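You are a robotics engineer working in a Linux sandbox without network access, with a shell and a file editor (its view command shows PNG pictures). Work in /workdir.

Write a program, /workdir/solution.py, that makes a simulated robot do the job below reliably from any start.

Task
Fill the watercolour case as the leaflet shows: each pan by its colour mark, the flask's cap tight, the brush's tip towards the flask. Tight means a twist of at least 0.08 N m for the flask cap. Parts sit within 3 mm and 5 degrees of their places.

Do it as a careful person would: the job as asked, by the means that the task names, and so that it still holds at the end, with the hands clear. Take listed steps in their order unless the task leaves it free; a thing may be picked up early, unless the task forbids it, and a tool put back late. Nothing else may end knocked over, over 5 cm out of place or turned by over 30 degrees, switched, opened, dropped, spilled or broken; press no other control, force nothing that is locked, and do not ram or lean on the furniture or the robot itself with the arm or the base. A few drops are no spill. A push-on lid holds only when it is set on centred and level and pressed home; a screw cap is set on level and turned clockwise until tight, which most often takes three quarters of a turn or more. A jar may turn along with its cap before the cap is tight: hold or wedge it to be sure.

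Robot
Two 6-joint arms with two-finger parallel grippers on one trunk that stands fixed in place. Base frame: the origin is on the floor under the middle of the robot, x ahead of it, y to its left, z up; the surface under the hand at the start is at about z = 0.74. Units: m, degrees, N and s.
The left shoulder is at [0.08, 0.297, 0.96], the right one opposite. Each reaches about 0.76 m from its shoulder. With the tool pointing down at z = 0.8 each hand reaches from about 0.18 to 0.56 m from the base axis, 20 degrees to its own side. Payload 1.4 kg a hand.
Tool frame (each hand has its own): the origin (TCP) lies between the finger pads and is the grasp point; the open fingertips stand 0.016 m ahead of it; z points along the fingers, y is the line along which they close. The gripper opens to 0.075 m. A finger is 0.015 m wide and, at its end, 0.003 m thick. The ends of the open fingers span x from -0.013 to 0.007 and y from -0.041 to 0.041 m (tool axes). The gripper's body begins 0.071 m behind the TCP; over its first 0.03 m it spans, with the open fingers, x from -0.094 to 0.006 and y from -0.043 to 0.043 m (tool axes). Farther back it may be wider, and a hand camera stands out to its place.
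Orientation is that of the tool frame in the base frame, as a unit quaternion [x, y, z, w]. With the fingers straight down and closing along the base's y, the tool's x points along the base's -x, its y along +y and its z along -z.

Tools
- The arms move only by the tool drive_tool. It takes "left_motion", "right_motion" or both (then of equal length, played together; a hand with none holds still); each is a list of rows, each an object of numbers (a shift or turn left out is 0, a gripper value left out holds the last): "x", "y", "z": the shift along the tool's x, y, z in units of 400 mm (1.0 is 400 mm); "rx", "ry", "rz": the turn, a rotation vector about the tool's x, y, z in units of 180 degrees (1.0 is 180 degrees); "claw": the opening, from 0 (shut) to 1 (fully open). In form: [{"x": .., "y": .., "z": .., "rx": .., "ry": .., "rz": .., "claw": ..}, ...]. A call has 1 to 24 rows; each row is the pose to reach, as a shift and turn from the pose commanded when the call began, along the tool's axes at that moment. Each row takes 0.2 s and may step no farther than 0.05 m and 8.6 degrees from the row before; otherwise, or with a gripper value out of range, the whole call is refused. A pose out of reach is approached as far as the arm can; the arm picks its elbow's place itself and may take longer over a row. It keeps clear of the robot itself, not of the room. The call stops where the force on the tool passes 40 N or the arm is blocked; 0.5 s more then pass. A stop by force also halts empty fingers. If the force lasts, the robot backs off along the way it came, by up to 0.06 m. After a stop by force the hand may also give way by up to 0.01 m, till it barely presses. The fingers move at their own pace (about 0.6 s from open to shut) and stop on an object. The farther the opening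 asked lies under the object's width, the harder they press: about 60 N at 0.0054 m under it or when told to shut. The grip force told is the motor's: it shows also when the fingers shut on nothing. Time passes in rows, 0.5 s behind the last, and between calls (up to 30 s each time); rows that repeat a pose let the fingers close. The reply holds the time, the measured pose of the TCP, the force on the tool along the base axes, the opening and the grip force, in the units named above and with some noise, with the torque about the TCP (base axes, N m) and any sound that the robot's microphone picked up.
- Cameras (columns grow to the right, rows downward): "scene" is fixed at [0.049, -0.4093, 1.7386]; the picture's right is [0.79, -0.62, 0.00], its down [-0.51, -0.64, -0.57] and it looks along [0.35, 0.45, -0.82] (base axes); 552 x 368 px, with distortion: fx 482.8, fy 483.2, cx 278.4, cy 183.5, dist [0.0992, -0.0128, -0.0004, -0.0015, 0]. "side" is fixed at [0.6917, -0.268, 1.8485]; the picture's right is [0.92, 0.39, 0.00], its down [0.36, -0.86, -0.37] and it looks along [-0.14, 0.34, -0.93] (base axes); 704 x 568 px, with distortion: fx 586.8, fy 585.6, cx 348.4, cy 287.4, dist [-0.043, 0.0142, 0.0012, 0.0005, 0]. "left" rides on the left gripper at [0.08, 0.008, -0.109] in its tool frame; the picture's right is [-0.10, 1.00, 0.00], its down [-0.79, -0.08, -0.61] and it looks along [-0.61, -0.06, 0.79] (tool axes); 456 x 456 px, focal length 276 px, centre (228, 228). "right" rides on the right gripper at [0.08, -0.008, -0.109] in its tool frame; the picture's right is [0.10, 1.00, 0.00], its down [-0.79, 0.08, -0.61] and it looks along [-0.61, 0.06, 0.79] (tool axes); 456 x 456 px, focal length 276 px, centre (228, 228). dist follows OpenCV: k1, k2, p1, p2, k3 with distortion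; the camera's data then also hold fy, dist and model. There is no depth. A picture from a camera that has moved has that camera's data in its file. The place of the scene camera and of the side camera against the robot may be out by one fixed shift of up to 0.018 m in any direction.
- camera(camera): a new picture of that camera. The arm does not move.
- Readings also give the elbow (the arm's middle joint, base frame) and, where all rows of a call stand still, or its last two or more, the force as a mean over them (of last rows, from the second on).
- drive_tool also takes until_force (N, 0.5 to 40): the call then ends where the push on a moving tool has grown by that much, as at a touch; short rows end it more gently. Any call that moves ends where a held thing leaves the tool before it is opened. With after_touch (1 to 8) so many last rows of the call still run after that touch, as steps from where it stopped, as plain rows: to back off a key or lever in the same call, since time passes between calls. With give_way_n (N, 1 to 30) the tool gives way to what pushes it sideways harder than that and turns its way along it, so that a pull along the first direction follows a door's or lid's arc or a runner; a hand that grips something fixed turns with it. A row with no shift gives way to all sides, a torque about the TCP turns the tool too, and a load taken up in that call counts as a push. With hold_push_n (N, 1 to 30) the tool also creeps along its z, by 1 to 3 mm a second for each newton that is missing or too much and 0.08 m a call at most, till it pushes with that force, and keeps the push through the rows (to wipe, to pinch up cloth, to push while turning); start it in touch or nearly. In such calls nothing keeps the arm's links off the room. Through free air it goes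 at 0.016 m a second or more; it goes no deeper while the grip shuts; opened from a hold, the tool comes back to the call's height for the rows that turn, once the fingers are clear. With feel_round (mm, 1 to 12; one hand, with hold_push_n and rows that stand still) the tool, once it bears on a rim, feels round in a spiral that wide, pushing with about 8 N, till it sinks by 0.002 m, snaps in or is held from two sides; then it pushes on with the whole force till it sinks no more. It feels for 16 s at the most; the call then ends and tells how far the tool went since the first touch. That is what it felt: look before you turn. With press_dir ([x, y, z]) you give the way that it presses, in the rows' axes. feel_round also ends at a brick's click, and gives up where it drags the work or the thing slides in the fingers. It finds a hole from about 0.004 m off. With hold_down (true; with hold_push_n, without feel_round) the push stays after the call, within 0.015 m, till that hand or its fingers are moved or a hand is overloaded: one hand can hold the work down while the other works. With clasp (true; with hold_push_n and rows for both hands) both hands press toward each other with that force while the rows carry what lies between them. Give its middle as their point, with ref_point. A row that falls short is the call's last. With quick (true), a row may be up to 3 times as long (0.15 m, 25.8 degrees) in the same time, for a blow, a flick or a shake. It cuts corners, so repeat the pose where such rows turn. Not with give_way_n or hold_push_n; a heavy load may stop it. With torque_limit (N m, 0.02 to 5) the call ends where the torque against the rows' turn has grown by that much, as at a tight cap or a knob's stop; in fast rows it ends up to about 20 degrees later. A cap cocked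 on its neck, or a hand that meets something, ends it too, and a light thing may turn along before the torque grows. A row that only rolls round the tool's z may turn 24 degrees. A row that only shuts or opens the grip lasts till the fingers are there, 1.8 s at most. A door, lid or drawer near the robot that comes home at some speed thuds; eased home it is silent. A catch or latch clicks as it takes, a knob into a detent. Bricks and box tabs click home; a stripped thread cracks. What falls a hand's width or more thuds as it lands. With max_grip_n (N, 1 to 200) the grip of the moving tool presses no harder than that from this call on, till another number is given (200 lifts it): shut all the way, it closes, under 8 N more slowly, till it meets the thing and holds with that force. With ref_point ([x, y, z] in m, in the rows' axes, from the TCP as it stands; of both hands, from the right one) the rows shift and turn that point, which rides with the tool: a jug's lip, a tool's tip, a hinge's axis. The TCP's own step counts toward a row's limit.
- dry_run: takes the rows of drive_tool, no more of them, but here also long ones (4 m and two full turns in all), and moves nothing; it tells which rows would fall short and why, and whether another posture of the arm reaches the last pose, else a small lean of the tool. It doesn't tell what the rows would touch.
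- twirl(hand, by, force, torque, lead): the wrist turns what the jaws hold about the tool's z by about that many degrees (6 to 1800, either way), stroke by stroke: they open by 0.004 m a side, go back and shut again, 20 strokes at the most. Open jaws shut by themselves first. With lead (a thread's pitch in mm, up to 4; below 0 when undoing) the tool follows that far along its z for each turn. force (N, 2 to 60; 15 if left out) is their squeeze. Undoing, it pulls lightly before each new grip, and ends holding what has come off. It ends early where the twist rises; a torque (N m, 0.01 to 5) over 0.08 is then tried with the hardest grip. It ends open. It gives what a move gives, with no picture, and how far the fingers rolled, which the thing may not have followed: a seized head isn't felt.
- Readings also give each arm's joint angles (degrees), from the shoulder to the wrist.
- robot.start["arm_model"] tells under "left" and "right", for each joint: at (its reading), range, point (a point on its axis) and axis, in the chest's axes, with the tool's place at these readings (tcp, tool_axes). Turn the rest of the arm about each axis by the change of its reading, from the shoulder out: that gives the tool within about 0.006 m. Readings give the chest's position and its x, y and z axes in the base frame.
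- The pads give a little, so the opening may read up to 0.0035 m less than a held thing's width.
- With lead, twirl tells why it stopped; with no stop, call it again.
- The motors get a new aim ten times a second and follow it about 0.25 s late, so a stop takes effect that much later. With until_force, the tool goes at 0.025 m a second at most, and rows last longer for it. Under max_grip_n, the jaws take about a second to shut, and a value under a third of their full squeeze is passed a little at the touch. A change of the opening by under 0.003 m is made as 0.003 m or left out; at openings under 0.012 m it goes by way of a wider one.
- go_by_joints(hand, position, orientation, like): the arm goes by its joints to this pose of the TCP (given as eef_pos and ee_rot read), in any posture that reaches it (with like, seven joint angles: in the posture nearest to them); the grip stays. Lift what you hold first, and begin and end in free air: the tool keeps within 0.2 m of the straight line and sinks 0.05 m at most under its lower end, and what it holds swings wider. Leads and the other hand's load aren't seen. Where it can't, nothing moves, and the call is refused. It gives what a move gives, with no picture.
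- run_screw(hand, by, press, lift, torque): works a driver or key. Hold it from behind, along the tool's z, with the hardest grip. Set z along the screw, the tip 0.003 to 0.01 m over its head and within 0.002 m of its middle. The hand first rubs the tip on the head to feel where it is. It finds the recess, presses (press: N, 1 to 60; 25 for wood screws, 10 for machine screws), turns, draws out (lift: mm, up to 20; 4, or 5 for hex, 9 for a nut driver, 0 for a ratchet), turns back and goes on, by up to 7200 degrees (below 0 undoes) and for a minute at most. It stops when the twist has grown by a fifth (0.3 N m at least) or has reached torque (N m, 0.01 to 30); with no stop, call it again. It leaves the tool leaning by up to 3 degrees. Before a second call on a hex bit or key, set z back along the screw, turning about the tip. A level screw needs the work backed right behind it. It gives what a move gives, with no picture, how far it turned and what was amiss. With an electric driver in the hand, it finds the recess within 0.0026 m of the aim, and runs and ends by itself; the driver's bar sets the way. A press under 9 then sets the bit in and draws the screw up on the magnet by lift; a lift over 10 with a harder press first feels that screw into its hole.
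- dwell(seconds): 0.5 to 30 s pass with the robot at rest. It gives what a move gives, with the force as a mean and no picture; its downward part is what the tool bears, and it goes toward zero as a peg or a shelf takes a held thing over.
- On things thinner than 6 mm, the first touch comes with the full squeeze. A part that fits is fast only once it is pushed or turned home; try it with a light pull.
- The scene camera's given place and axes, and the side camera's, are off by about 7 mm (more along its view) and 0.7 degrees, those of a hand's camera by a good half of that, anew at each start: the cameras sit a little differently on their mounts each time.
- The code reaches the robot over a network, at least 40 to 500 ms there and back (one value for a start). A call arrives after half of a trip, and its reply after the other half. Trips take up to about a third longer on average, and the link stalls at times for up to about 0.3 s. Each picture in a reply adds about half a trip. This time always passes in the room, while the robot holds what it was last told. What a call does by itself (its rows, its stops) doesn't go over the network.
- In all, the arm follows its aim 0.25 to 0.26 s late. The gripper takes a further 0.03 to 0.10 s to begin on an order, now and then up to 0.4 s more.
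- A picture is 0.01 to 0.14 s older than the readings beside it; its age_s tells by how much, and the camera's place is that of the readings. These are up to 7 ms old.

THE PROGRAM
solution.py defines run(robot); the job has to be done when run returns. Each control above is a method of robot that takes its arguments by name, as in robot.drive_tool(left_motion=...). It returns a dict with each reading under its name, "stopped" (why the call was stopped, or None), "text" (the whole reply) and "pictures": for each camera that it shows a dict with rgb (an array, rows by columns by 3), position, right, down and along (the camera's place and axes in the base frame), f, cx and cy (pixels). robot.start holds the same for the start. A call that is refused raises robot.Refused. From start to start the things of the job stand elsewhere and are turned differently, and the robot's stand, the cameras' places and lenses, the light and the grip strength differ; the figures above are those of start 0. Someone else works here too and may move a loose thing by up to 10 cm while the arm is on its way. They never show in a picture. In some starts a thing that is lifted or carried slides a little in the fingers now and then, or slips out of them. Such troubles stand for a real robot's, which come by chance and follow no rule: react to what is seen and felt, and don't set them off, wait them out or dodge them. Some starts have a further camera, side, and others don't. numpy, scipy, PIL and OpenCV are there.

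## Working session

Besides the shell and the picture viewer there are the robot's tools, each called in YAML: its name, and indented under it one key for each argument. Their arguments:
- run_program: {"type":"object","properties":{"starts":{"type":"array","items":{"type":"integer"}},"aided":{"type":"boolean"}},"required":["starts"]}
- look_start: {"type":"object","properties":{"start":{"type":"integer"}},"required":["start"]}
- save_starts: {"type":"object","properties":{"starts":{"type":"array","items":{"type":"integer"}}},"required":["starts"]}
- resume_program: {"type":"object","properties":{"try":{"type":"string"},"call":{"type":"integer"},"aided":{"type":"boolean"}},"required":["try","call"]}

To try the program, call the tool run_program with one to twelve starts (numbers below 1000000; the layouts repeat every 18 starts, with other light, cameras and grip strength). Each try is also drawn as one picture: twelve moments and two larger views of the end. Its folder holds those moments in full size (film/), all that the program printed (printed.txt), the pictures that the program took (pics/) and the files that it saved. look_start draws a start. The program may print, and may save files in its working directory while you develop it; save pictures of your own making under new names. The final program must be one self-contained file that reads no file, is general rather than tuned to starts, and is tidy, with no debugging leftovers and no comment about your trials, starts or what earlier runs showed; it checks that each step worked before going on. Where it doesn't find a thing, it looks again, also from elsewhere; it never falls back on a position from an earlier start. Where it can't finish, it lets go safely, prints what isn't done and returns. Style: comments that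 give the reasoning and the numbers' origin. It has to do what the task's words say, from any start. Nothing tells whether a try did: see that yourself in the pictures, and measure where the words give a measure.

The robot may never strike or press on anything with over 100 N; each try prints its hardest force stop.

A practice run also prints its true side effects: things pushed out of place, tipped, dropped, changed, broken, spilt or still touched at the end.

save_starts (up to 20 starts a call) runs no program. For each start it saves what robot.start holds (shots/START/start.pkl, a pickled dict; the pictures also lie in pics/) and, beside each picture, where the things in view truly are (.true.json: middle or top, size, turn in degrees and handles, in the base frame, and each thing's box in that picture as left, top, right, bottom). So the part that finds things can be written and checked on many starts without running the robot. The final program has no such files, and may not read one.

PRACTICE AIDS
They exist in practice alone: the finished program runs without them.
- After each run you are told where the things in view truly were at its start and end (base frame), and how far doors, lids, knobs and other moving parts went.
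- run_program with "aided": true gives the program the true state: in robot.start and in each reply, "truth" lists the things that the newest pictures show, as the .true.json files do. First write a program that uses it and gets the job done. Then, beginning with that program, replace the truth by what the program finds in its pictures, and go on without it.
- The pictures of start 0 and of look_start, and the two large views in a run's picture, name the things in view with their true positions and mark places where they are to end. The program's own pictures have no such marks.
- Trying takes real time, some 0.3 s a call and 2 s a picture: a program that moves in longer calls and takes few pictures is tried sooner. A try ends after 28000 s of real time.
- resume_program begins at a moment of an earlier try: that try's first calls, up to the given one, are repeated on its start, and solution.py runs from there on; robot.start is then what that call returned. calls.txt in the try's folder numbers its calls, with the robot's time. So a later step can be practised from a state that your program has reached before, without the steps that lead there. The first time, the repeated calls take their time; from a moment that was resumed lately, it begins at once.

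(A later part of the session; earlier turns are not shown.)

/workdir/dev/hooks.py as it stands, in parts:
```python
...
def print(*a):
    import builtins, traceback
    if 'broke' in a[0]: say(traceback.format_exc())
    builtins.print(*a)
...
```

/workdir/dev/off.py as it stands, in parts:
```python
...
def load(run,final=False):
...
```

```bash
cd /workdir; python - <<'EOF'
import pickle, glob, re, collections
D = pickle.load(open(glob.glob('runs/060*/dry.pkl')[0], 'rb'))
C = collections.Counter(re.sub(r'[\d.]+ (m|degrees)', '#', t)[:170] for T, t in D)
for k, v in C.most_common(8): print(v, k.replace('\n', ' | '))
EOF
```

```text
635 every row is in reach
104 left hand would fall short: row 3 (row 3: the arm would meet the robot's body; short by # and #; no clear posture reaches the last pose from here; it does with the tool t
93 left hand would fall short: row 3 (row 3: the arm would meet the robot's body; short by # and #; no clear posture reaches the last pose from here)
17 left hand would fall short: row 2 (row 2: joint 4 at its end (1 is at the shoulder); short by # and #; another posture of the arm reaches the last pose)
13 left hand would fall short: row 1, 2, 3 (row 1: joint 4 at its end (1 is at the shoulder); short by # and #; another posture of the arm reaches the last pose)
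9 left hand would fall short: row 2, 3 (row 2: the arm would meet the robot's body; short by # and #; no clear posture reaches the last pose from here)
8 left hand would fall short: row 2 (row 2: the arm can't take that pose from this posture; short by # and #; another posture of the arm reaches the last pose)
5 left hand would fall short: row 1, 2, 3 (row 1: joint 4 at its end (1 is at the shoulder); short by # and #; no clear posture reaches the last pose from here)
```

```bash
cd /workdir; ls; wc -l parts/*; cat parts/p4_hand.py
```

```text
dev
parts
pics
runs
shots
solution.py
start0
    11 parts/p0_head.py
   147 parts/p1_geom.py
   293 parts/p2_vision.py
   192 parts/p3_models.py
   226 parts/p4_hand.py
   431 parts/p5_find.py
   259 parts/p6_plan.py
   275 parts/p7_job.py
   349 parts/p8_steps.py
  2183 total


# ---------------------------------------------------------------- one arm with its camera

class Calibration:
    """What lies between an arm's readings and the truth: an offset for each joint (6 values), the camera's
    place on its mount (6) and a shift and tilt of the arm's base (5). It is found from views of the case,
    which is known to stand level on the table, and from the look of the fingers."""

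    # The task names errors of 2 to 6 degrees at the tool, and about 4 mm and 0.4 degrees at the mount.
    SPREAD = np.r_[[1 * DEG] * 3, [2.5 * DEG] * 3, [4 * MM] * 3, [0.5 * DEG] * 3, [15 * MM] * 3, [0.6 * DEG] * 2]
    PLAY = 0.12 * DEG            # the joints' backlash, which no offset accounts for

    def __init__(self, side, given_mount):
        self.side, self.given_mount = side, given_mount
        self.values, self.gain = np.zeros(len(self.SPREAD)), np.ones(3)
        self.views, self.fingers, self.anchors = [], None, {}

    @property
    def known(self):
        return len(self.views) > 3

    @property
    def mount(self):
        return from_vec(self.values[6:12]) @ self.given_mount

    @property
    def base(self):
        return shift(*ARM_BASE[self.side]) @ from_vec([*self.values[12:], 0]) @ shift(*-ARM_BASE[self.side])

    def tool(self, q):
        """True pose of the tool at these joint readings."""
        return self.base @ forward(self.side, q + self.values[:6])

    def readings(self, T):
        """Joint readings at which the tool truly is at T."""
        return joints_for(self.side, inv(self.base) @ T) - self.values[:6]

    def slopes(self, q, T):
        """How each value shifts and turns a frame T that rides on the camera, in that frame's axes."""
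        frames = [inv(T) @ self.base @ F for F in joint_frames(self.side, q + self.values[:6])]
        joints = [adjoint(F)[:, axis] for F, axis in zip(frames, (5, 4, 4, 4, 3, 5))]
        return np.column_stack([*joints, adjoint(frames[6]), adjoint(inv(T) @ shift(*ARM_BASE[self.side]))[:, :5]])

    def solve(self):
        """Least squares over the views (joint readings, fit, number of the case's place at the time)."""
        places = {place: self.tool(q) @ self.mount @ fit.T for q, fit, place in self.views}
        places = {place: flat(*T[:2, 3], TABLE, yaw_of(T)) for place, T in places.items()}
        count = len(self.values)
        unknowns = np.eye(count + 3 * len(places))
        own, of_place = unknowns[:count], dict(zip(places, unknowns[count:].reshape(-1, 3, len(unknowns))))
        usual = tool_pose((0.35, ARM_BASE[self.side][1], 0.8), 0.0)
        for iteration in range(8):
            terms = []          # slopes, what is missing, and its covariance
            for q, fit, place in self.views:
                T = self.tool(q) @ self.mount @ fit.T
                J = self.slopes(q, T)
                terms.append((J @ own - np.eye(6)[:, (0, 1, 5)] @ of_place[place], to_vec(inv(T) @ places[place]),
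                              fit.covariance() + self.PLAY ** 2 * J[:, :6] @ J[:, :6].T))
            if self.fingers:
                terms.append((own[6:12], to_vec(inv(self.mount @ self.fingers.T)), self.fingers.covariance()))
            for place in self.anchors.keys() & places.keys():      # where the other arm has seen the case
                terms.append((of_place[place], to_vec(inv(places[place]) @ self.anchors[place])[[0, 1, 5]],
                              np.diag([2 * MM, 2 * MM, 0.5 * DEG]) ** 2))
            # However the tool is turned from its reading, the task puts its place within some millimetres.
            q = joints_for(self.side, usual)
            J = self.slopes(q, self.tool(q))[:3]
            J[:, 6:12] = 0
            terms.append((J @ own, (inv(self.tool(q)) @ usual)[:3, 3], np.eye(3) * (6 * MM) ** 2))
            normal = own.T @ np.diag(self.SPREAD ** -2 - 1) @ own + unknowns
            right = -own.T @ (self.values / self.SPREAD ** 2)
            for J, miss, covariance in terms:
                weight = np.linalg.inv(covariance)
                if iteration > 2:          # by now a view that still disagrees is a wrong one
                    weight /= 1 + miss @ weight @ miss / 20
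                normal += J.T @ weight @ J
                right += J.T @ weight @ miss
            step = np.linalg.solve(normal, right)
            self.values = self.values + own @ step
            for place, rows in of_place.items():
                x, y, yaw = rows @ step
                places[place] = places[place] @ flat(x, y, 0, yaw)


def into_trunk(T):
    """How far the hand's camera is too near the trunk at these poses. The robot keeps it ahead of
    x = 0.186 m below the shoulders; the rest is for the error of the readings."""
    camera = T[..., :3, :3] @ (0.08, 0, -0.109) + T[..., :3, 3]
    return np.maximum(0.2 - camera[..., 0], 0) * (camera[..., 2] < 1.02)


class Hand:
    """Moves one arm in true poses. The rows of a call count from the last command, so that is kept here."""

    # Friction leaves each joint about this far short of its command, so it is led by as much.
    LEAD = np.array([0.2, 0.7, 0.5, 0.35, 0.3, 0.35]) * DEG
    FULL_GAP = 0.075
    BODY_ROW = 312               # the gripper's body fills the hand camera's picture from here down

    def __init__(self, robot, side):
        self.robot, self.side = robot, side
        self.outward = 1 if side == 'left' else -1
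        self.take(robot.dwell(seconds=0.5))
        self.command, self.astray, self.hold, self.other = self.read, False, None, None
        given = Picture(robot.camera(camera=side)['pictures'][side]).given
        self.calibration = Calibration(side, inv(self.read) @ given)

    def take(self, reply):
        self.reply = reply
        self.read = pose(Rotation.from_quat(reply[self.side + '_ee_rot']).as_matrix(), reply[self.side + '_eef_pos'])
        self.q, self.gap = joints_for(self.side, self.read), reply[self.side + '_finger_gap']
        self.twist = reply[self.side + '_moment'][2]

    @property
    def pose(self):
        return self.calibration.tool(self.q)

    def azimuth(self, p):
        return np.arctan2(*(np.asarray(p)[:2] - ARM_BASE[self.side][:2])[::-1])

    def margin(self, T):
        """Angle to the nearest joint limit at one true pose or a stack of them."""
        q = self.calibration.readings(T)
        return np.where(into_trunk(T) > 0, -1.0, np.minimum(q - JOINT_LOW, JOINT_HIGH - q).min(-1))

    def drive(self, commands, gap=None, **options):
        """Send the commands (poses as read) in as few calls as may be. False if the arm was stopped or
        fell short; the robot then counts on from poses that it doesn't tell, for the resting arm too."""
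        steps = []
        for T in commands:          # a row may step 0.05 m and 8.6 degrees
            last = steps[-1] if steps else self.command
            change = to_vec(inv(last) @ T)
            count = 1 + int(max(norm(change[:3]) / 0.048, norm(change[3:]) / (8 * DEG)))
            steps += [between(last, T, (k + 1) / count) for k in range(count)]
        while steps:
            batch, steps = steps[:20], steps[20:]          # 20 rows stay under half a turn
            rows = [dict(zip(('x', 'y', 'z', 'rx', 'ry', 'rz'),
                             map(float, to_vec(inv(self.command) @ T).round(7) / np.repeat((0.4, np.pi), 3))))
                    for T in batch]
            if gap is not None:
                rows[0]['claw'] = float(np.clip(gap / self.FULL_GAP, 0, 1))
            self.take(self.robot.drive_tool(**{self.side + '_motion': rows}, **options))
            if self.reply['stopped'] or 'out of reach' in self.reply['text']:
                for hand in (self, self.other):
                    hand.command, hand.astray = hand.read, True
                return False
            self.command = batch[-1]
            self.astray |= norm(self.read[:3, 3] - self.command[:3, 3]) > 0.03          # twice the arm's sag
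        return True

    def fingers(self, gap):
        self.drive([self.command], gap)

    def follow(self, path, gap=None, rest=1, **options):
        """Go along true poses, each joint led by its friction in the way that it moves, and rest for some rows."""
        commands, before = [], self.q
        for q in self.calibration.readings(np.array(path)):
            lead = self.LEAD * np.clip((q - before) / (0.15 * DEG), -1, 1)
            commands.append(forward(self.side, np.clip(q + lead, JOINT_LOW, JOINT_HIGH)))
            before = q
        return self.drive(commands + rest * commands[-1:], gap, **options)

    def move(self, *goals, speed=0.1, gap=None, **options):
        """In straight lines through the goals at about that many metres a second; a row takes 0.2 s."""
        path = [self.pose]
        for T in goals:
            start = path[-1]
            change = to_vec(inv(start) @ T)
            count = 1 + int(max(norm(change[:3]), 0.25 * norm(change[3:])) / (0.2 * speed))
            path += [between(start, T, (k + 1) / count) for k in range(count)]
        return self.follow(path[1:], gap, **options)

    def lifted(self, T, rise):
        """T raised; where that would overstretch the arm it is also drawn towards the shoulder."""
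        inward = unit(ARM_BASE[self.side][:2] - T[:2, 3])
        raised = np.array([shift(*inward * back, max(rise, 0.0)) @ T for back in np.arange(0, 0.1, 0.004)])
        return raised[np.argmax(self.margin(raised) >= min(self.margin(T), 10 * DEG) - 1e-6)]

    def rise(self, by, speed=0.1):
        """Straight up into free air, where go_by_joints can make a lost command known again."""
        done = self.move(self.lifted(self.pose, by), speed=speed)
        if self.astray:
            T = self.read
            try:
                self.take(self.robot.go_by_joints(
                    hand=self.side, position=T[:3, 3].tolist(), like=list(self.reply[self.side + '_joint angles']),
                    orientation=Rotation.from_matrix(T[:3, :3]).as_quat().tolist()))
                self.command, self.astray = T, False
            except self.robot.Refused:
                pass
        return done

    def route(self, T, height):
        """A way to T with evenly turning joints and with the TCP at that height or above."""
        start = self.pose
        ends = [self.lifted(end, height - end[2, 3]) for end in (start, T)]
        q = self.calibration.readings(np.array(ends))
        count = 1 + int(max(abs(q[1] - q[0]).max() / (7 * DEG), norm(ends[1][:3, 3] - ends[0][:3, 3]) / 0.035))
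        across = [self.calibration.tool(q[0] + (q[1] - q[0]) * k / count) for k in range(count + 1)]
        across = [self.lifted(step, height - step[2, 3]) for step in across]
        across = [shift(into_trunk(step)) @ step for step in across]

        def upright(a, b):
            shares = np.linspace(0, 1, 2 + int(norm(a[:3, 3] - b[:3, 3]) / 0.02))
            return [between(a, b, share) for share in shares[1:-1]]

        path = upright(start, ends[0]) + across + upright(ends[1], T) + [T]
        return [b for a, b in zip([start] + path, path) if norm(to_vec(inv(a) @ b)) > 1e-4] or [T]

    def travel(self, T, height=TABLE + 0.1, gap=None):
        """To T and to rest, as a picture is older than its pose. A nearly straight arm needs 2 s for that."""
        rest = 10 if self.calibration.readings(T)[2] < 40 * DEG else 3
        for higher in (0, 0.04):
            if self.astray:
                self.rise(0.03)
            if self.follow(self.route(T, height + higher), gap, rest):
                return True
        return False

    def look(self):
        """A picture from the hand, with the fingers masked and the camera's true pose in T."""
        picture = Picture(self.robot.camera(camera=self.side)['pictures'][self.side], self.calibration)
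        picture.clear[self.BODY_ROW:] = 0
        for hull in finger_hulls(self.gap):       # an unknown mount may be off by 7 mm, or 14 pixels
            picture.cover(apply(inv(self.calibration.mount), hull), 2 if self.calibration.fingers else 14)
        return picture
```

```bash
cd /workdir; cat parts/p6_plan.py; cat dev/x17.py
```

```text
# ---------------------------------------------------------------- choosing grasps, free spots and ways

FINGERTIP, TIP_HALF = 16 * MM, 6 * MM        # the tips' flat ends lie this far ahead of the TCP


def grasp_pose(tips, heading, lean):
    """The tool with the middle of its pads over the point tips, and its lowest corner at that point's height."""
    T = tool_pose((0, 0, 0), heading, lean)
    T[:2, 3] = tips[:2] - 11 * MM * T[:2, 2]
    T[2, 3] = tips[2] + FINGERTIP * np.cos(lean) + TIP_HALF * abs(np.sin(lean))
    return T


class Grasps:
    """Ways to hold a kind of thing, as tool poses in its frame. The fingers always close square on its
    sides, but they may lean in their own plane, which adds reach at the cost of a flatter view.
    An option gives the fingertips' place (mm), the heading, the width, a cost and a roll about the thing's x."""

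    def __init__(self, options, leans=range(-10, 41, 5)):
        rows = [(grasp_pose(np.array(tips) * MM, heading * DEG, lean * DEG), roll * DEG, width * MM,
                 cost + (lean / 22) ** 2 + (roll / 40) ** 2)
                for tips, heading, width, cost, roll in options for lean in leans]
        self.upright, rolls, self.width, self.cost = map(np.array, zip(*rows))
        self.taken = np.array([turn('x', roll) for roll in rolls]) @ self.upright     # a round handle, from aside


def square_options(height, half, long_cost=0.0):
    return [((0, 0, height), heading, 2 * half[heading % 180 == 0] / MM, long_cost * (heading % 180 == 0), 0)
            for heading in (0, 90, 180, 270)]


WALL_MIDDLE, WALL = np.add(CASE_HALF, CASE_INNER) / 2 / MM, (CASE_HALF[0] - CASE_INNER[0]) / MM
GRASPS = {
    # A pan's foot goes 6 mm into its pocket, the flask's 11.5 mm into its socket.
    PAN: Grasps(square_options(6.5, PAN_HALF, 0.3)),
    FLASK: Grasps(square_options(18, FLASK_HALF)),
    INSERT: Grasps(square_options(PLATE / MM + 2.5, TAB_HALF, 1.0)),
    CAP: Grasps([((0, 0, 3.5), heading, 2 * CAP_RADIUS / MM, 0, 0) for heading in range(0, 360, 30)]),
    # Between the notches of the rest and of the cradles. Held by the ferrule it may droop, so that is a last resort.
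    BRUSH: Grasps([((x, 0, -depth), heading, 10, 4 * (x > 20) + (depth < 6), roll) for x in (-14, -4, 6, 47)
                   for depth in (7, 4.5) for heading in (0, 180) for roll in range(-60, 61, 10)], range(-10, 41, 10)),
    # What has tumbled is held on the axis about which it is to be stood up.
    **{kind: Grasps([((0, 0, z), heading, 2 * kind.half[1] / MM, 0, 0) for heading in (0, 180)], range(-45, 46, 5))
       for kind, z in ((LYING_FLASK, 12), (LYING_PAN, 7), (UPTURNED_PAN, 4))},
    # The case is dragged by a wall, best near the wall's middle.
    CASE: Grasps([((*xy, FLOOR / MM + 1.5), heading + back, WALL, (norm(xy) / 110) ** 2, 0)
                  for s in (1, -1) for back in (0, 180)
                  for heading, spots in ((0, [(x, s * WALL_MIDDLE[1]) for x in range(-100, 101, 25)]),
                                         (90, [(s * WALL_MIDDLE[0], y) for y in range(-60, 61, 30)]))
                  for xy in spots]),
}


@functools.cache
def gripper_points(gap):
    """Points on the fingers, the gripper's body and the camera, and the extra room that each should have."""
    fingers = []
    for z in (16, 12, 8, 4, 0, -5, -10, -16, -24, -34, -46, -60):
        far = np.interp(-z, (-16, 15, 71), (-6, -36, -88))
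        thick = np.interp(-z, (-16, 1, 19, 43, 71), (3, 5.7, 10.6, 20, 32))
        for share in np.linspace(0, 1, 7):
            fingers += [(6 + share * (far - 6), s * (gap / MM / 2 + out), z)
                        for s in (1, -1) for out in (0, thick + share * (3 - thick))]
    body = list(itertools.product(np.linspace(-94, 6, 6), np.linspace(-43, 43, 5), (-71, -101)))
    camera = list(itertools.product((52, 80, 108), (-30, 0, 30), (-88, -110, -135)))
    return np.array(fingers + body + camera) * MM, np.r_[np.zeros(len(fingers)), np.full(len(body + camera), 6 * MM)]


def strain(hand, T, least=2.5 * DEG):
    """A cost for tool poses that grows near the joints' limits and is endless beyond them, at the trunk
    or across the middle. The elbow's last 50 degrees give only 5 cm of reach, so they count for less."""
    q = hand.calibration.readings(T)
    margin = np.minimum((q - JOINT_LOW) * (1, 1, 0.55, 1, 1, 1), JOINT_HIGH - q).min(-1)
    allowed = (margin > least) & (hand.outward * T[..., 1, 3] > -0.19) & (into_trunk(T) == 0) & hand.calibration.known
    return np.where(allowed, (np.maximum(0, 28 * DEG - margin) / (14 * DEG)) ** 2, np.inf)


def room(poses, half, points):
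    """For each level pose of a rectangle, its distance from the nearest of the points."""
    local = np.einsum('pji,pnj->pni', poses[:, :2, :2], points[None, :, :2] - poses[:, None, :2, 3])
    return norm(np.maximum(abs(local) - half, 0)).min(1)


def slide(start, end, late=0.0):
    """Level poses from start to end; the turn begins only after the share late of the way."""
    way, angle = end[:3, 3] - start[:3, 3], wrap(yaw_of(end) - yaw_of(start))
    shares = np.linspace(0, 1, 3 + int((norm(way) + 0.15 * abs(angle)) / 0.012))
    return np.array([flat(*start[:3, 3] + way * min(1, share / (1 - late / 2)),
                          yaw_of(start) + angle * max(0, (share - late) / (1 - late))) for share in shares])


class Hold:
    """A way to take a thing: the tool's pose in its frame as it is taken and as it is to be put down at goal."""

    def __init__(self, name, hand, grasps, k, goal, cost):
        self.name, self.kind, self.hand, self.goal, self.cost = name, KINDS[name], hand, goal, cost
        self.taken, self.grasp, self.width = grasps.taken[k], grasps.upright[k], grasps.width[k]
        self.opening = self.width + 7 * MM          # 3.5 mm a side frees the thing and spares its neighbours

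    @property
    def pose(self):
        """Where the held thing is."""
        return self.hand.pose @ inv(self.grasp)


class Planner(Scene):
    """What can be reached, and what is in the way."""

    SMALL = (PAN, FLASK, CAP)          # these can be set aside
    STEEPEST = {INSERT: 25, PAN: 25, FLASK: 25, CAP: 0, BRUSH: 35}      # lean for putting in; the cap is turned upright

    def distances(self, points, but):
        """How far each point is from the things, leaving out the one named. Level ground does no harm
        to fingertips that touch it, so it counts as 3 mm lower."""
        least = points[:, 2] - TABLE + 3 * MM
        for name, at in self.at.items():
            if name != but and norm(at[:2, 3] - points[0, :2]) < 0.3:
                local = apply(inv(at), points)
                if name in ('case', 'insert'):
                    over, ground = (abs(local[:, :2]) < KINDS[name].half).all(1), FLOOR if name == 'case' else PLATE
                    least = np.minimum(least, np.where(over, local[:, 2] - ground + 3 * MM, np.inf))
                for centre, half in KINDS[name].solids:
                    least = np.minimum(least, norm(np.maximum(abs(local - centre) - half, 0)))
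        return least

    def clearance(self, T, gap, but):
        points, extra = gripper_points(round(gap, 3))
        return (self.distances(apply(T, points), but) - extra).min()

    def variants(self, name):
        """The thing's place in the case, in each of the turns at which it fits."""
        count = {PAN: 2, FLASK: 4, CAP: 12}.get(KINDS[name], 1)
        return np.array([self.places[name] @ turn('z', 2 * np.pi * k / count) for k in range(count)])

    def costs(self, hand, name, goals, final):
        """For each grasp the cost of taking the thing, and for each goal and grasp that of putting it there."""
        grasps = GRASPS[KINDS[name]]
        above = shift(z=0.02) @ goals[..., None, :, :] @ grasps.upright
        steepest = self.STEEPEST[KINDS[name]] if final else 45          # beyond that the hand's body meets the table
        usable = -above[..., 2, 2] > np.cos((steepest + 1) * DEG)
        putting = (2 * strain(hand, above, 10 * DEG) if final else strain(hand, above)) + grasps.cost
        if final and name == 'cap':
            # The TCP lies behind the wrist's axis, so a turn needs most reach as it passes zero roll.
            at = above.reshape(-1, *above.shape[-3:])[:, 0, :3, 3]
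            middles = np.array([tool_pose(p, hand.azimuth(p)) for p in at])
            putting = putting + 2 * strain(hand, middles, 12 * DEG).reshape(*goals.shape[:-2], 1)
        return strain(hand, self.at[name] @ grasps.taken), np.where(usable, putting, np.inf)

    def plan(self, name, goals, final, goal_costs=0.0):
        """The best Hold that takes the thing from where it is to one of the goals, or None."""
        grasps, best = GRASPS[KINDS[name]], None
        total = np.array([sum(self.costs(hand, name, goals, final)) for hand in self.hands])
        total += np.reshape(goal_costs, (-1, 1))
        for flat_index in np.argsort(total, None)[:600]:
            h, g, k = np.unravel_index(flat_index, total.shape)
            if total[h, g, k] >= (best.cost if best else np.inf):
                break
            hold = Hold(name, self.hands[h], grasps, k, goals[g], total[h, g, k])
            taking, putting = (self.clearance(T, hold.opening, name)
                               for T in (self.at[name] @ hold.taken, hold.goal @ hold.grasp))
            hold.cost += max(0, 5 * MM - min(taking, putting)) / (2 * MM)
            # To free a thing that lies wedged, the fingers may brush its neighbours.
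            if taking > (1 if final else -1) * MM and putting > 1 * MM and (best is None or hold.cost < best.cost):
                best = hold
        return best

    def footprints(self, but=()):
        return {name: apply(T, KINDS[name].footprint) for name, T in self.at.items()
                if name not in (*but, *self.placed)}

    def blockers(self, name, poses, margin):
        """The things nearer than margin to this one in any of these poses, and nearer than they are now."""
        half, now = KINDS[name].half, self.at[name][None]
        return [other for other, points in self.footprints([name]).items()
                if room(poses, half, points).min() < (margin if KINDS[other] in self.SMALL
                                                      else min(margin / 2, 0.7 * room(now, half, points)[0]))]

    def toll(self, blockers):
        """Setting a small thing aside takes a while; the others stay where they are."""
        return sum(1.0 if KINDS[name] in self.SMALL else 50.0 for name in blockers)

    def free_spots(self, name, keep_off, margin=0.018):
        """Poses on the table within easy reach, with room for the fingers all round, and the cost of each."""
        kind, now = KINDS[name], self.at[name]
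        z = TABLE + BRUSH_HALF[1] * (kind is BRUSH)
        turns = (0,) if kind is CAP else np.arange(0, 180 if kind in (PAN, FLASK) else 360, 30) * DEG
        spots = np.array([flat(x, y, z, yaw) for x in np.arange(0.29, 0.54, 0.04)
                          for y in np.arange(-0.52, 0.53, 0.04) for yaw in turns])
        fixed, cost = list(keep_off), 3 * norm(spots[:, :2, 3] - now[:2, 3])
        for other, points in self.footprints([name]).items():
            if kind is INSERT and KINDS[other] in self.SMALL:          # these can make way
                cost += room(spots, kind.half, points) < 0.02
            else:
                fixed.append(points)
        space = room(spots, kind.half, np.concatenate(fixed))
        use = (space > margin) & (spots[:, 0, 3] - abs(spots[:, 0, :2]) @ kind.half >= 0.24)     # the table's near edge
        return spots[use], (cost + 40 * np.maximum(0, 0.04 - space))[use]

    def ease(self, name, spots):
        """For each spot, the cost of going on from there into the case."""
        grasps, goals = GRASPS[KINDS[name]], self.at['case'] @ self.variants(name)
        return np.min([strain(hand, spots[:, None] @ grasps.taken) + self.costs(hand, name, goals, True)[1].min(0)
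                       for hand in self.hands], (0, 2))

    def work_cost(self, cases):
        """For each pose of the case, how hard the steps that remain would be."""
        total = np.zeros(len(cases))
        for name in self.places.keys() & self.at.keys() - self.placed:
            goals = cases[:, None] @ self.variants(name)[:1 if name == 'cap' else None]
            costs = [self.costs(hand, name, goals, True) for hand in self.hands]
            direct = np.min([(taking + putting).min((1, 2)) for taking, putting in costs], 0)
            afresh = np.min([putting.min((1, 2)) for _, putting in costs], 0)
            weight = 0.4 if name in PAINTS else 1.0
            total += weight * np.minimum(np.minimum(direct, afresh + (8 if name == 'brush' else 3)), 40)
        return total

    def case_route(self):
        """The way to a place where both arms work on the case with their fingers about upright, and what
        stands in that way; None if it is well enough where it is."""
        now = self.at['case']
        ends = np.array([flat(x, y, TABLE, yaw_of(now) + angle * DEG) for x in (0.36, 0.39, 0.42)
                         for y in (-0.08, -0.05, -0.02, 0.01, 0.04) for angle in range(-100, 101, 10)])
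        ends = ends[ends[:, 0, 3] - abs(ends[:, 0, :2]) @ CASE_HALF > 0.225]       # a corner may overhang a little
        turns = np.array([abs(wrap(yaw_of(end) - yaw_of(now))) for end in ends])
        slight = (turns < 5 * DEG) & (norm(ends[:, :2, 3] - now[:2, 3]) < 0.02)       # within a drag's own error
        cost = np.where(slight, np.inf, self.work_cost(ends) + turns)
        farthest = max(0.70, now[0, 3] + abs(now[0, :2]) @ CASE_HALF + 2 * MM)      # the leaflet stands behind
        best = (self.work_cost(now[None])[0] - 1.5, None, [])
        for k in np.argsort(cost):
            for late in (0.0, 0.5) if cost[k] < best[0] else ():
                way = slide(now, ends[k], late)
                blockers = self.blockers('case', way, 0.02)
                total = cost[k] + self.toll(blockers) + 0.1 * late
                if total < best[0] and (way[:, 0, 3] + abs(way[:, 0, :2]) @ CASE_HALF).max() < farthest:
                    best = (total, way, blockers)
        return best[1:]

    def case_handle(self, way):
        """The Hold on a wall with which the case gets farthest along the way, and how far that is."""
        grasps, options = GRASPS[CASE], []
        for hand in self.hands:
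            strains = strain(hand, way[:, None] @ grasps.taken)
            counts = np.cumprod(np.isfinite(strains), 0).sum(0)
            options += [(grasps.cost[k] + (strains[:count, k].mean() + strains[0, k]) / 2 - 8 * count / len(way),
                         hand, k, count) for k, count in enumerate(counts) if count > 1]
        for cost, hand, k, count in sorted(options, key=lambda option: option[0]):
            hold = Hold('case', hand, grasps, k, way[count - 1], cost)
            hold.opening = 0.022
            if self.clearance(way[0] @ hold.taken, hold.opening + 4 * MM, 'case') > 3 * MM and self.wall_free(hold):
                return hold, way[:count]
        return None, None

    @staticmethod
    def wall_free(hold):
        """Whether the fingers miss the socket, the cradles and the other walls."""
        points = apply(hold.taken, gripper_points(round(hold.opening, 3))[0])
        return all(norm(np.maximum(abs(points - centre) - half, 0)).min() > 3 * MM for centre, half in CASE.solids)
def run(robot):
    L = Hand(robot, 'left'); R = Hand(robot, 'right'); L.other, R.other = R, L
    R.travel(tool_pose((0.211, -0.4995, 0.999), -53 * DEG))
    rng = np.random.default_rng(1); out = []
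    def row(T): return dict(zip(('x', 'y', 'z', 'rx', 'ry', 'rz'), map(float, to_vec(inv(L.command) @ T) / np.repeat((0.4, np.pi), 3))))
    while len(out) < 900:
        p = np.array([rng.uniform(0.16, 0.34), rng.uniform(-0.2, 0.4), rng.uniform(0.76, 0.93)])
        T = tool_pose(p, L.azimuth(p) + rng.uniform(-115, 115) * DEG, rng.choice([-10, 0, 0, 5, 10, 20, 30, 40]) * DEG, rng.choice([0, 0, 0, -10, 10]) * DEG)
        q = joints_for('left', T)
        if np.minimum(q - JOINT_LOW, JOINT_HIGH - q).min() < 3 * DEG or apply(T, (0.08, 0, -0.109))[0] < 0.16: continue
        F = joint_frames('left', q)
        if min(F[3][0, 3], F[4][0, 3]) > 0.26 and apply(T, (0.08, 0, -0.109))[0] > 0.23: continue
        mid = forward('left', (q + L.q) / 2); mid = shift(0.08, 0, 0) @ mid
        try: r = robot.dry_run(left_motion=[row(mid), row(shift(0.08, 0, 0.03) @ T), row(T)])
        except robot.Refused as e: say('refused', e); continue
        out.append((T, r['text']))
    pickle.dump(out, open('dry.pkl', 'wb'))
```

```bash
cd /workdir; cat parts/p7_job.py
```

```text
# ---------------------------------------------------------------- handling

class Handler(Planner):
    """Taking, carrying and setting down loose things, and dragging the big ones."""

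    HOVER = 0.045          # from this far above a grasp the thing shows whole, ahead of the fingertips

    def settle(self, hand, T, tolerance=1.5 * MM, tries=3):
        """Friction leaves the tool a little off; what is missing is added to the command. The steps are
        small, so that a tool that is caught on something doesn't wind up a push."""
        for _ in range(tries):
            miss = T[:3, 3] - hand.pose[:3, 3]
            if norm(miss) < tolerance or norm(miss) > 0.012:
                break
            hand.drive([shift(*unit(miss) * min(0.8 * norm(miss), 3.5 * MM)) @ hand.command] * 2)
        return norm(T[:3, 3] - hand.pose[:3, 3])

    def close_on(self, hold):
        """From above the thing, go down and shut the fingers. True if they hold its width."""
        hand, T = hold.hand, self.at[hold.name] @ hold.taken
        above = hand.lifted(T @ shift(y=-0.022 * T[2, 1]), 0.022)          # midway between the fingers, even if rolled
        if norm(hand.pose[:3, 3] - T[:3, 3]) < 0.1 and hand.move(above, T, speed=0.05):
            self.settle(hand, T)
            hand.fingers(0)
            if self.holds(hold):
                # The pads square the thing up and centre it; in their own plane it stays as it stood.
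                off = to_vec(inv(T) @ hand.pose) * (1, 0, 1, 0, 1, 0)
                hold.grasp, hand.hold = hold.grasp @ from_vec(off), hold
                return True
        self.let_go(hold)
        return False

    @staticmethod
    def holds(hold):
        """The pads give, so that the opening reads up to 3.5 mm under the width."""
        return -4 * MM < hold.hand.gap - hold.width < 2.5 * MM

    def opening(self, hold, T):
        """As wide as the neighbours of the thing allow with the tool at T."""
        wide = [gap for gap in hold.width + np.array([22, 16, 11]) * MM if self.clearance(T, gap, hold.name) > 3 * MM]
        return hold.opening if hold.kind is CASE else (*wide, hold.opening)[0]

    def let_go(self, hold):
        hold.hand.fingers(self.opening(hold, hold.hand.pose))
        hold.hand.hold = None
        hold.hand.rise(self.HOVER, 0.05)

    def pick(self, name, choose):
        """Take the thing in the way that choose() gives, after a last look at it; None if there is no way."""
        for _ in range(6):
            hold = choose() if name in self.at else None
            if hold is None:
                return None
            hand, before = hold.hand, self.at[name]
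            self.use(hand)
            hand.travel(hand.lifted(before @ hold.taken, self.HOVER), gap=self.opening(hold, before @ hold.taken))
            picture = hand.look()
            if name in self.fallen:
                seen = self.see_askew(picture, name, 0.015, 15 * DEG)
            else:
                seen = self.see(picture, name, 0.02, 12 * DEG) or self.see(picture, name, 0.13, np.pi)
            if not seen:
                self.search(name)
                continue
            change = to_vec(inv(before) @ self.at[name])
            if norm(change[:3]) > 0.02 or norm(change[3:]) > 12 * DEG or not self.close_on(hold):
                continue
            self.see_held(hold, hand.look(), fresh=True)
            self.fallen.add(name)
            hand.rise(0.025, 0.05)
            if self.holds(hold):
                return hold
            self.put_back(hold)
        return None

    def see_held(self, hold, picture, fresh=False):
        """Measure how the thing sits in the fingers. One picture hardly tells its distance, so it counts as
        being at the height at which it was taken, till it has plainly slid or swung."""
        across, mount = abs(hold.grasp[:3, 1]), hold.hand.calibration.mount
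        seen = inv(hold.grasp @ mount)
        roll = inv(seen) @ facing(seen) if hold.kind is BRUSH else np.eye(4)

        def fit(doubt, swing=0, ahead=0, down=0):
            """doubt is how far it may be off along the pads and in height (mm), and in swing (degrees)."""
            sigma = np.r_[np.interp(across[:2], (0, 1), (doubt[0], 0.3)) * MM, doubt[1] * MM,
                          np.interp(across, (0, 1), (0.4, doubt[2])) * DEG]
            moved = hold.grasp @ shift(ahead * MM) @ turn('y', swing * DEG) @ inv(hold.grasp) @ shift(z=-down * MM)
            T = seen @ moved @ roll
            return fit_edges(picture, hold.kind.edges, T, sigma, (5, 3, 1.5, 1.5), T if swing else seen @ roll)

        if fresh:
            best = max((fit((2, 0.7, 1), ahead=ahead) for ahead in (0, 3, -3)), key=lambda f: f.count)
        else:
            fixed = np.repeat((0.05 * MM, 0.05 * DEG), 3)
            best = still = fit_edges(picture, hold.kind.edges, seen @ roll, fixed, (1.5,))
            for guess in itertools.product((0, 10, -10, 22, -22), (0, 4, -4), (0, 4, 8, 12)):
                if best.share > 0.82:
                    break
                other = fit((1, 4, 2), *guess)
                if other.share > 0.65 and other.count > max(1.3 * still.count, 1.1 * best.count):
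                    best = other
        if best.share < 0.45 or best.count < 12:
            return False
        hold.grasp = inv(mount @ best.T @ inv(roll))
        self.at[hold.name] = hold.pose
        return True

    def carry(self, hold, goal):
        """To the goal, just high enough to clear what lies under the way: should it slip, it won't fall far."""
        hand, T = hold.hand, goal @ hold.grasp
        way = np.array([level(step @ inv(hold.grasp)) for step in [hand.pose] + hand.route(T, 0)])
        tops = [at[2, 3] + max(centre[2] + half[2] for centre, half in KINDS[name].solids)
                for name, at in self.at.items()
                if name != hold.name and room(way, hold.kind.half, apply(at, KINDS[name].footprint)).min() < 0.03]
        hand.travel(T, max(tops + [TABLE + PAN_TOP]) + 0.016 + T[2, 3] - goal[2, 3])
        self.at[hold.name] = hold.pose
        return self.holds(hold)

    def set_down(self, hold, spot):
        """Carry the thing to that spot on the table and press it down a little, so that it surely stands."""
        hand = hold.hand
        if self.carry(hold, shift(z=0.02) @ spot):
            self.see_held(hold, hand.look())
            T = spot @ hold.grasp
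            hand.move(hand.lifted(T, 0.01), shift(z=-2 * MM) @ T, speed=0.04)
        if not self.holds(hold):
            return self.put_back(hold)
        self.at[hold.name] = flat(*hold.pose[:2, 3], spot[2, 3], yaw_of(hold.pose))
        self.fallen.discard(hold.name)
        self.let_go(hold)

    def put_back(self, hold):
        """Empty the hand: what it still holds goes to the nearest free spot, what it has lost is looked for."""
        self.at[hold.name] = hold.pose
        if self.holds(hold):
            spots, costs = self.free_spots(hold.name, [])
            spots = spots[:, None] @ np.array([np.eye(4), turn('z', np.pi)])
            costs = costs[:, None] + strain(hold.hand, spots @ hold.grasp)
            self.set_down(hold, spots[np.unravel_index(costs.argmin(), costs.shape)])
        else:
            hold.hand.hold = None
            hold.hand.rise(self.HOVER, 0.05)
            self.search(hold.name)

    def set_aside(self, name, keep_off=(), for_grasp=False):
        """Move the thing to a free spot, one from which it goes well into the case if for_grasp."""
        def choose():
            spots, costs = self.free_spots(name, keep_off)
            costs = costs + np.minimum(self.ease(name, spots), np.inf if for_grasp else 4) * (1.0 if for_grasp else 0.3)
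            best = np.argsort(costs)[:150]
            return self.plan(name, spots[best], False, costs[best]) if len(best) else None

        if KINDS[name] is INSERT and (hold := choose()):
            self.make_room(name, hold.goal[None])
        hold = self.pick(name, choose)
        if hold:
            self.set_down(hold, hold.goal)
        return bool(hold)

    def stand_up(self, form):
        """Take a tumbled thing with the fingers leaning one way and put it down, leaning the other way, on the
        edge of its foot: so far past its balance that it drops upright. Where the arm can't lean that far,
        the thing is only brought nearer. True if it was moved."""
        kind = KINDS[form]
        edge, balance = shift(-kind.half[0]), np.arctan2(kind.half[0], kind.height / 2)
        angles = np.array([0, *np.minimum(balance + np.array([15, 22, 30, 40]) * DEG, np.pi / 2)])
        tips = np.array([edge @ turn('y', -angle) @ inv(edge) for angle in angles])

        def choose():
            spots, costs = self.free_spots(form, [], 0.03)
            best = np.argsort(costs)[:80]
            return self.plan(form, (spots[best, None] @ tips).reshape(-1, 4, 4), False,
                             costs[best, None] + (12, 3, 1.5, 0.5, 0)) if len(best) else None

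        hold = self.pick(form, choose)
        if hold:
            T = hold.goal @ hold.grasp
            hold.hand.travel(hold.hand.lifted(T, 0.02), TABLE + 0.1)
            if self.holds(hold):
                hold.hand.move(shift(z=-1 * MM) @ T, speed=0.03)
            self.at[form] = hold.pose
            self.let_go(hold)
        return bool(hold)

    def search(self, name):
        """A thing that is found tumbled is stood up, and looked for again."""
        for _ in range(5):
            if super().search(name):
                return True
            form = next((form for form in TUMBLED.get(KINDS[name], ()) if form in self.at), None)
            if form is None or not self.stand_up(form) and form in self.at:
                return False
            if form in self.at:
                self.at[name] = self.at.pop(form)
                self.fallen.add(name)
        return False

    def make_room(self, name, poses):
        """Set aside the small things that this one would meet in those poses."""
        swept = [apply(T, KINDS[name].footprint) for T in (*poses[:-1:4], poses[-1])]
        for other in self.blockers(name, poses, 0.02):
            if KINDS[other] in self.SMALL:
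                self.set_aside(other, swept)

    def bring_case(self):
        """Drag the empty or part-filled case to where both arms reach into it. True if it was moved."""
        moved = False
        for _ in range(8):
            way, blockers = self.case_route()
            if way is None:
                break
            if blockers:
                self.make_room('case', way)
                if self.blockers('case', way, 0.012):
                    continue
            hold, way = self.case_handle(way)
            if hold is None:
                break
            hand = hold.hand
            if not self.view_case(hand) or norm(to_vec(inv(way[0]) @ self.at['case']) * (1, 1, 0, 0, 0, 0.15)) > 0.025:
                continue
            hand.travel(hand.lifted(self.at['case'] @ hold.taken, self.HOVER), gap=hold.opening)
            self.see_base(hand.look(), shift(*hold.taken[:3, 3]))
            if self.close_on(hold):
                grip = inv(self.at['case']) @ hand.pose
                path = [flat(*T[:2, 3], self.at['case'][2, 3], yaw_of(T)) @ grip for T in way[1:]]
                if hand.follow(path):          # the soft arm trails under the load; that is made up for, then eased
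                    hand.drive([shift(*path[-1][:2, 3] - hand.pose[:2, 3]) @ hand.command] * 2)
                    hand.follow([hand.pose])
                self.set_case(hand.pose @ inv(grip))
                self.case_moves, moved = self.case_moves + 1, True
                self.let_go(hold)
            self.view_case(hand)
        return moved

    def pull_insert(self):
        """Hook the shut fingers into a pocket and draw the insert along the table, towards the arm."""
        hand = self.nearer('insert')
        for _ in range(3):
            now = self.at['insert']
            inward = np.arctan2(*(ARM_BASE[hand.side][:2] - now[:2, 3])[::-1])
            length = max(0.06, norm(ARM_BASE[hand.side][:2] - now[:2, 3]) - 0.5)
            ways = [(abs(angle) / 40, slide(now, shift(*turn('z', inward + angle * DEG)[:3, 0] * length
                                                       / np.cos(angle * DEG)) @ now)) for angle in range(-40, 41, 10)]
            way = min(ways, key=lambda way: way[0] + self.toll(self.blockers('insert', way[1], 0.02)))[1]
            self.make_room('insert', way)
            pull = way[-1, :3, 3] - now[:3, 3]
            options = []
            for pocket, swing, lean in itertools.product(POCKETS, range(-90, 91, 30), range(0, 46, 5)):
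                tips = apply(now, (*pocket, 2.5 * MM))
                T = flat(*tips, hand.azimuth(tips)) @ turn('y', -lean * DEG) @ tool_pose((0, 0, 0), swing * DEG)
                T = shift(z=TIP_HALF * np.sin(lean * DEG)) @ T @ shift(z=-FINGERTIP)
                arm = tips - now[:3, 3]          # pulled ahead of its middle, the insert trails without turning
                cost = strain(hand, T) + strain(hand, shift(*pull) @ T) + (lean / 30) ** 2
                options.append((cost + 4 * (1 - unit(arm) @ unit(pull)), T))
            T = next((T for cost, T in sorted(options, key=lambda option: option[0])
                      if np.isfinite(cost) and self.clearance(T, 0.0, None) > 1.5 * MM), None)
            if T is None:
                return False
            self.use(hand)
            hand.travel(hand.lifted(T, self.HOVER), gap=0)
            if not self.see(hand.look(), 'insert', 0.025, 12 * DEG):
                if not self.search('insert'):
                    return False
                continue
            T = self.at['insert'] @ inv(now) @ T
            hand.move(hand.lifted(T, 0.02), T, speed=0.05)
            self.settle(hand, T)
            hand.move(shift(*pull) @ T, speed=0.05)
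            hand.rise(self.HOVER, 0.05)
            self.at['insert'] = shift(*pull) @ self.at['insert']
            return self.search('insert')
        return False
```

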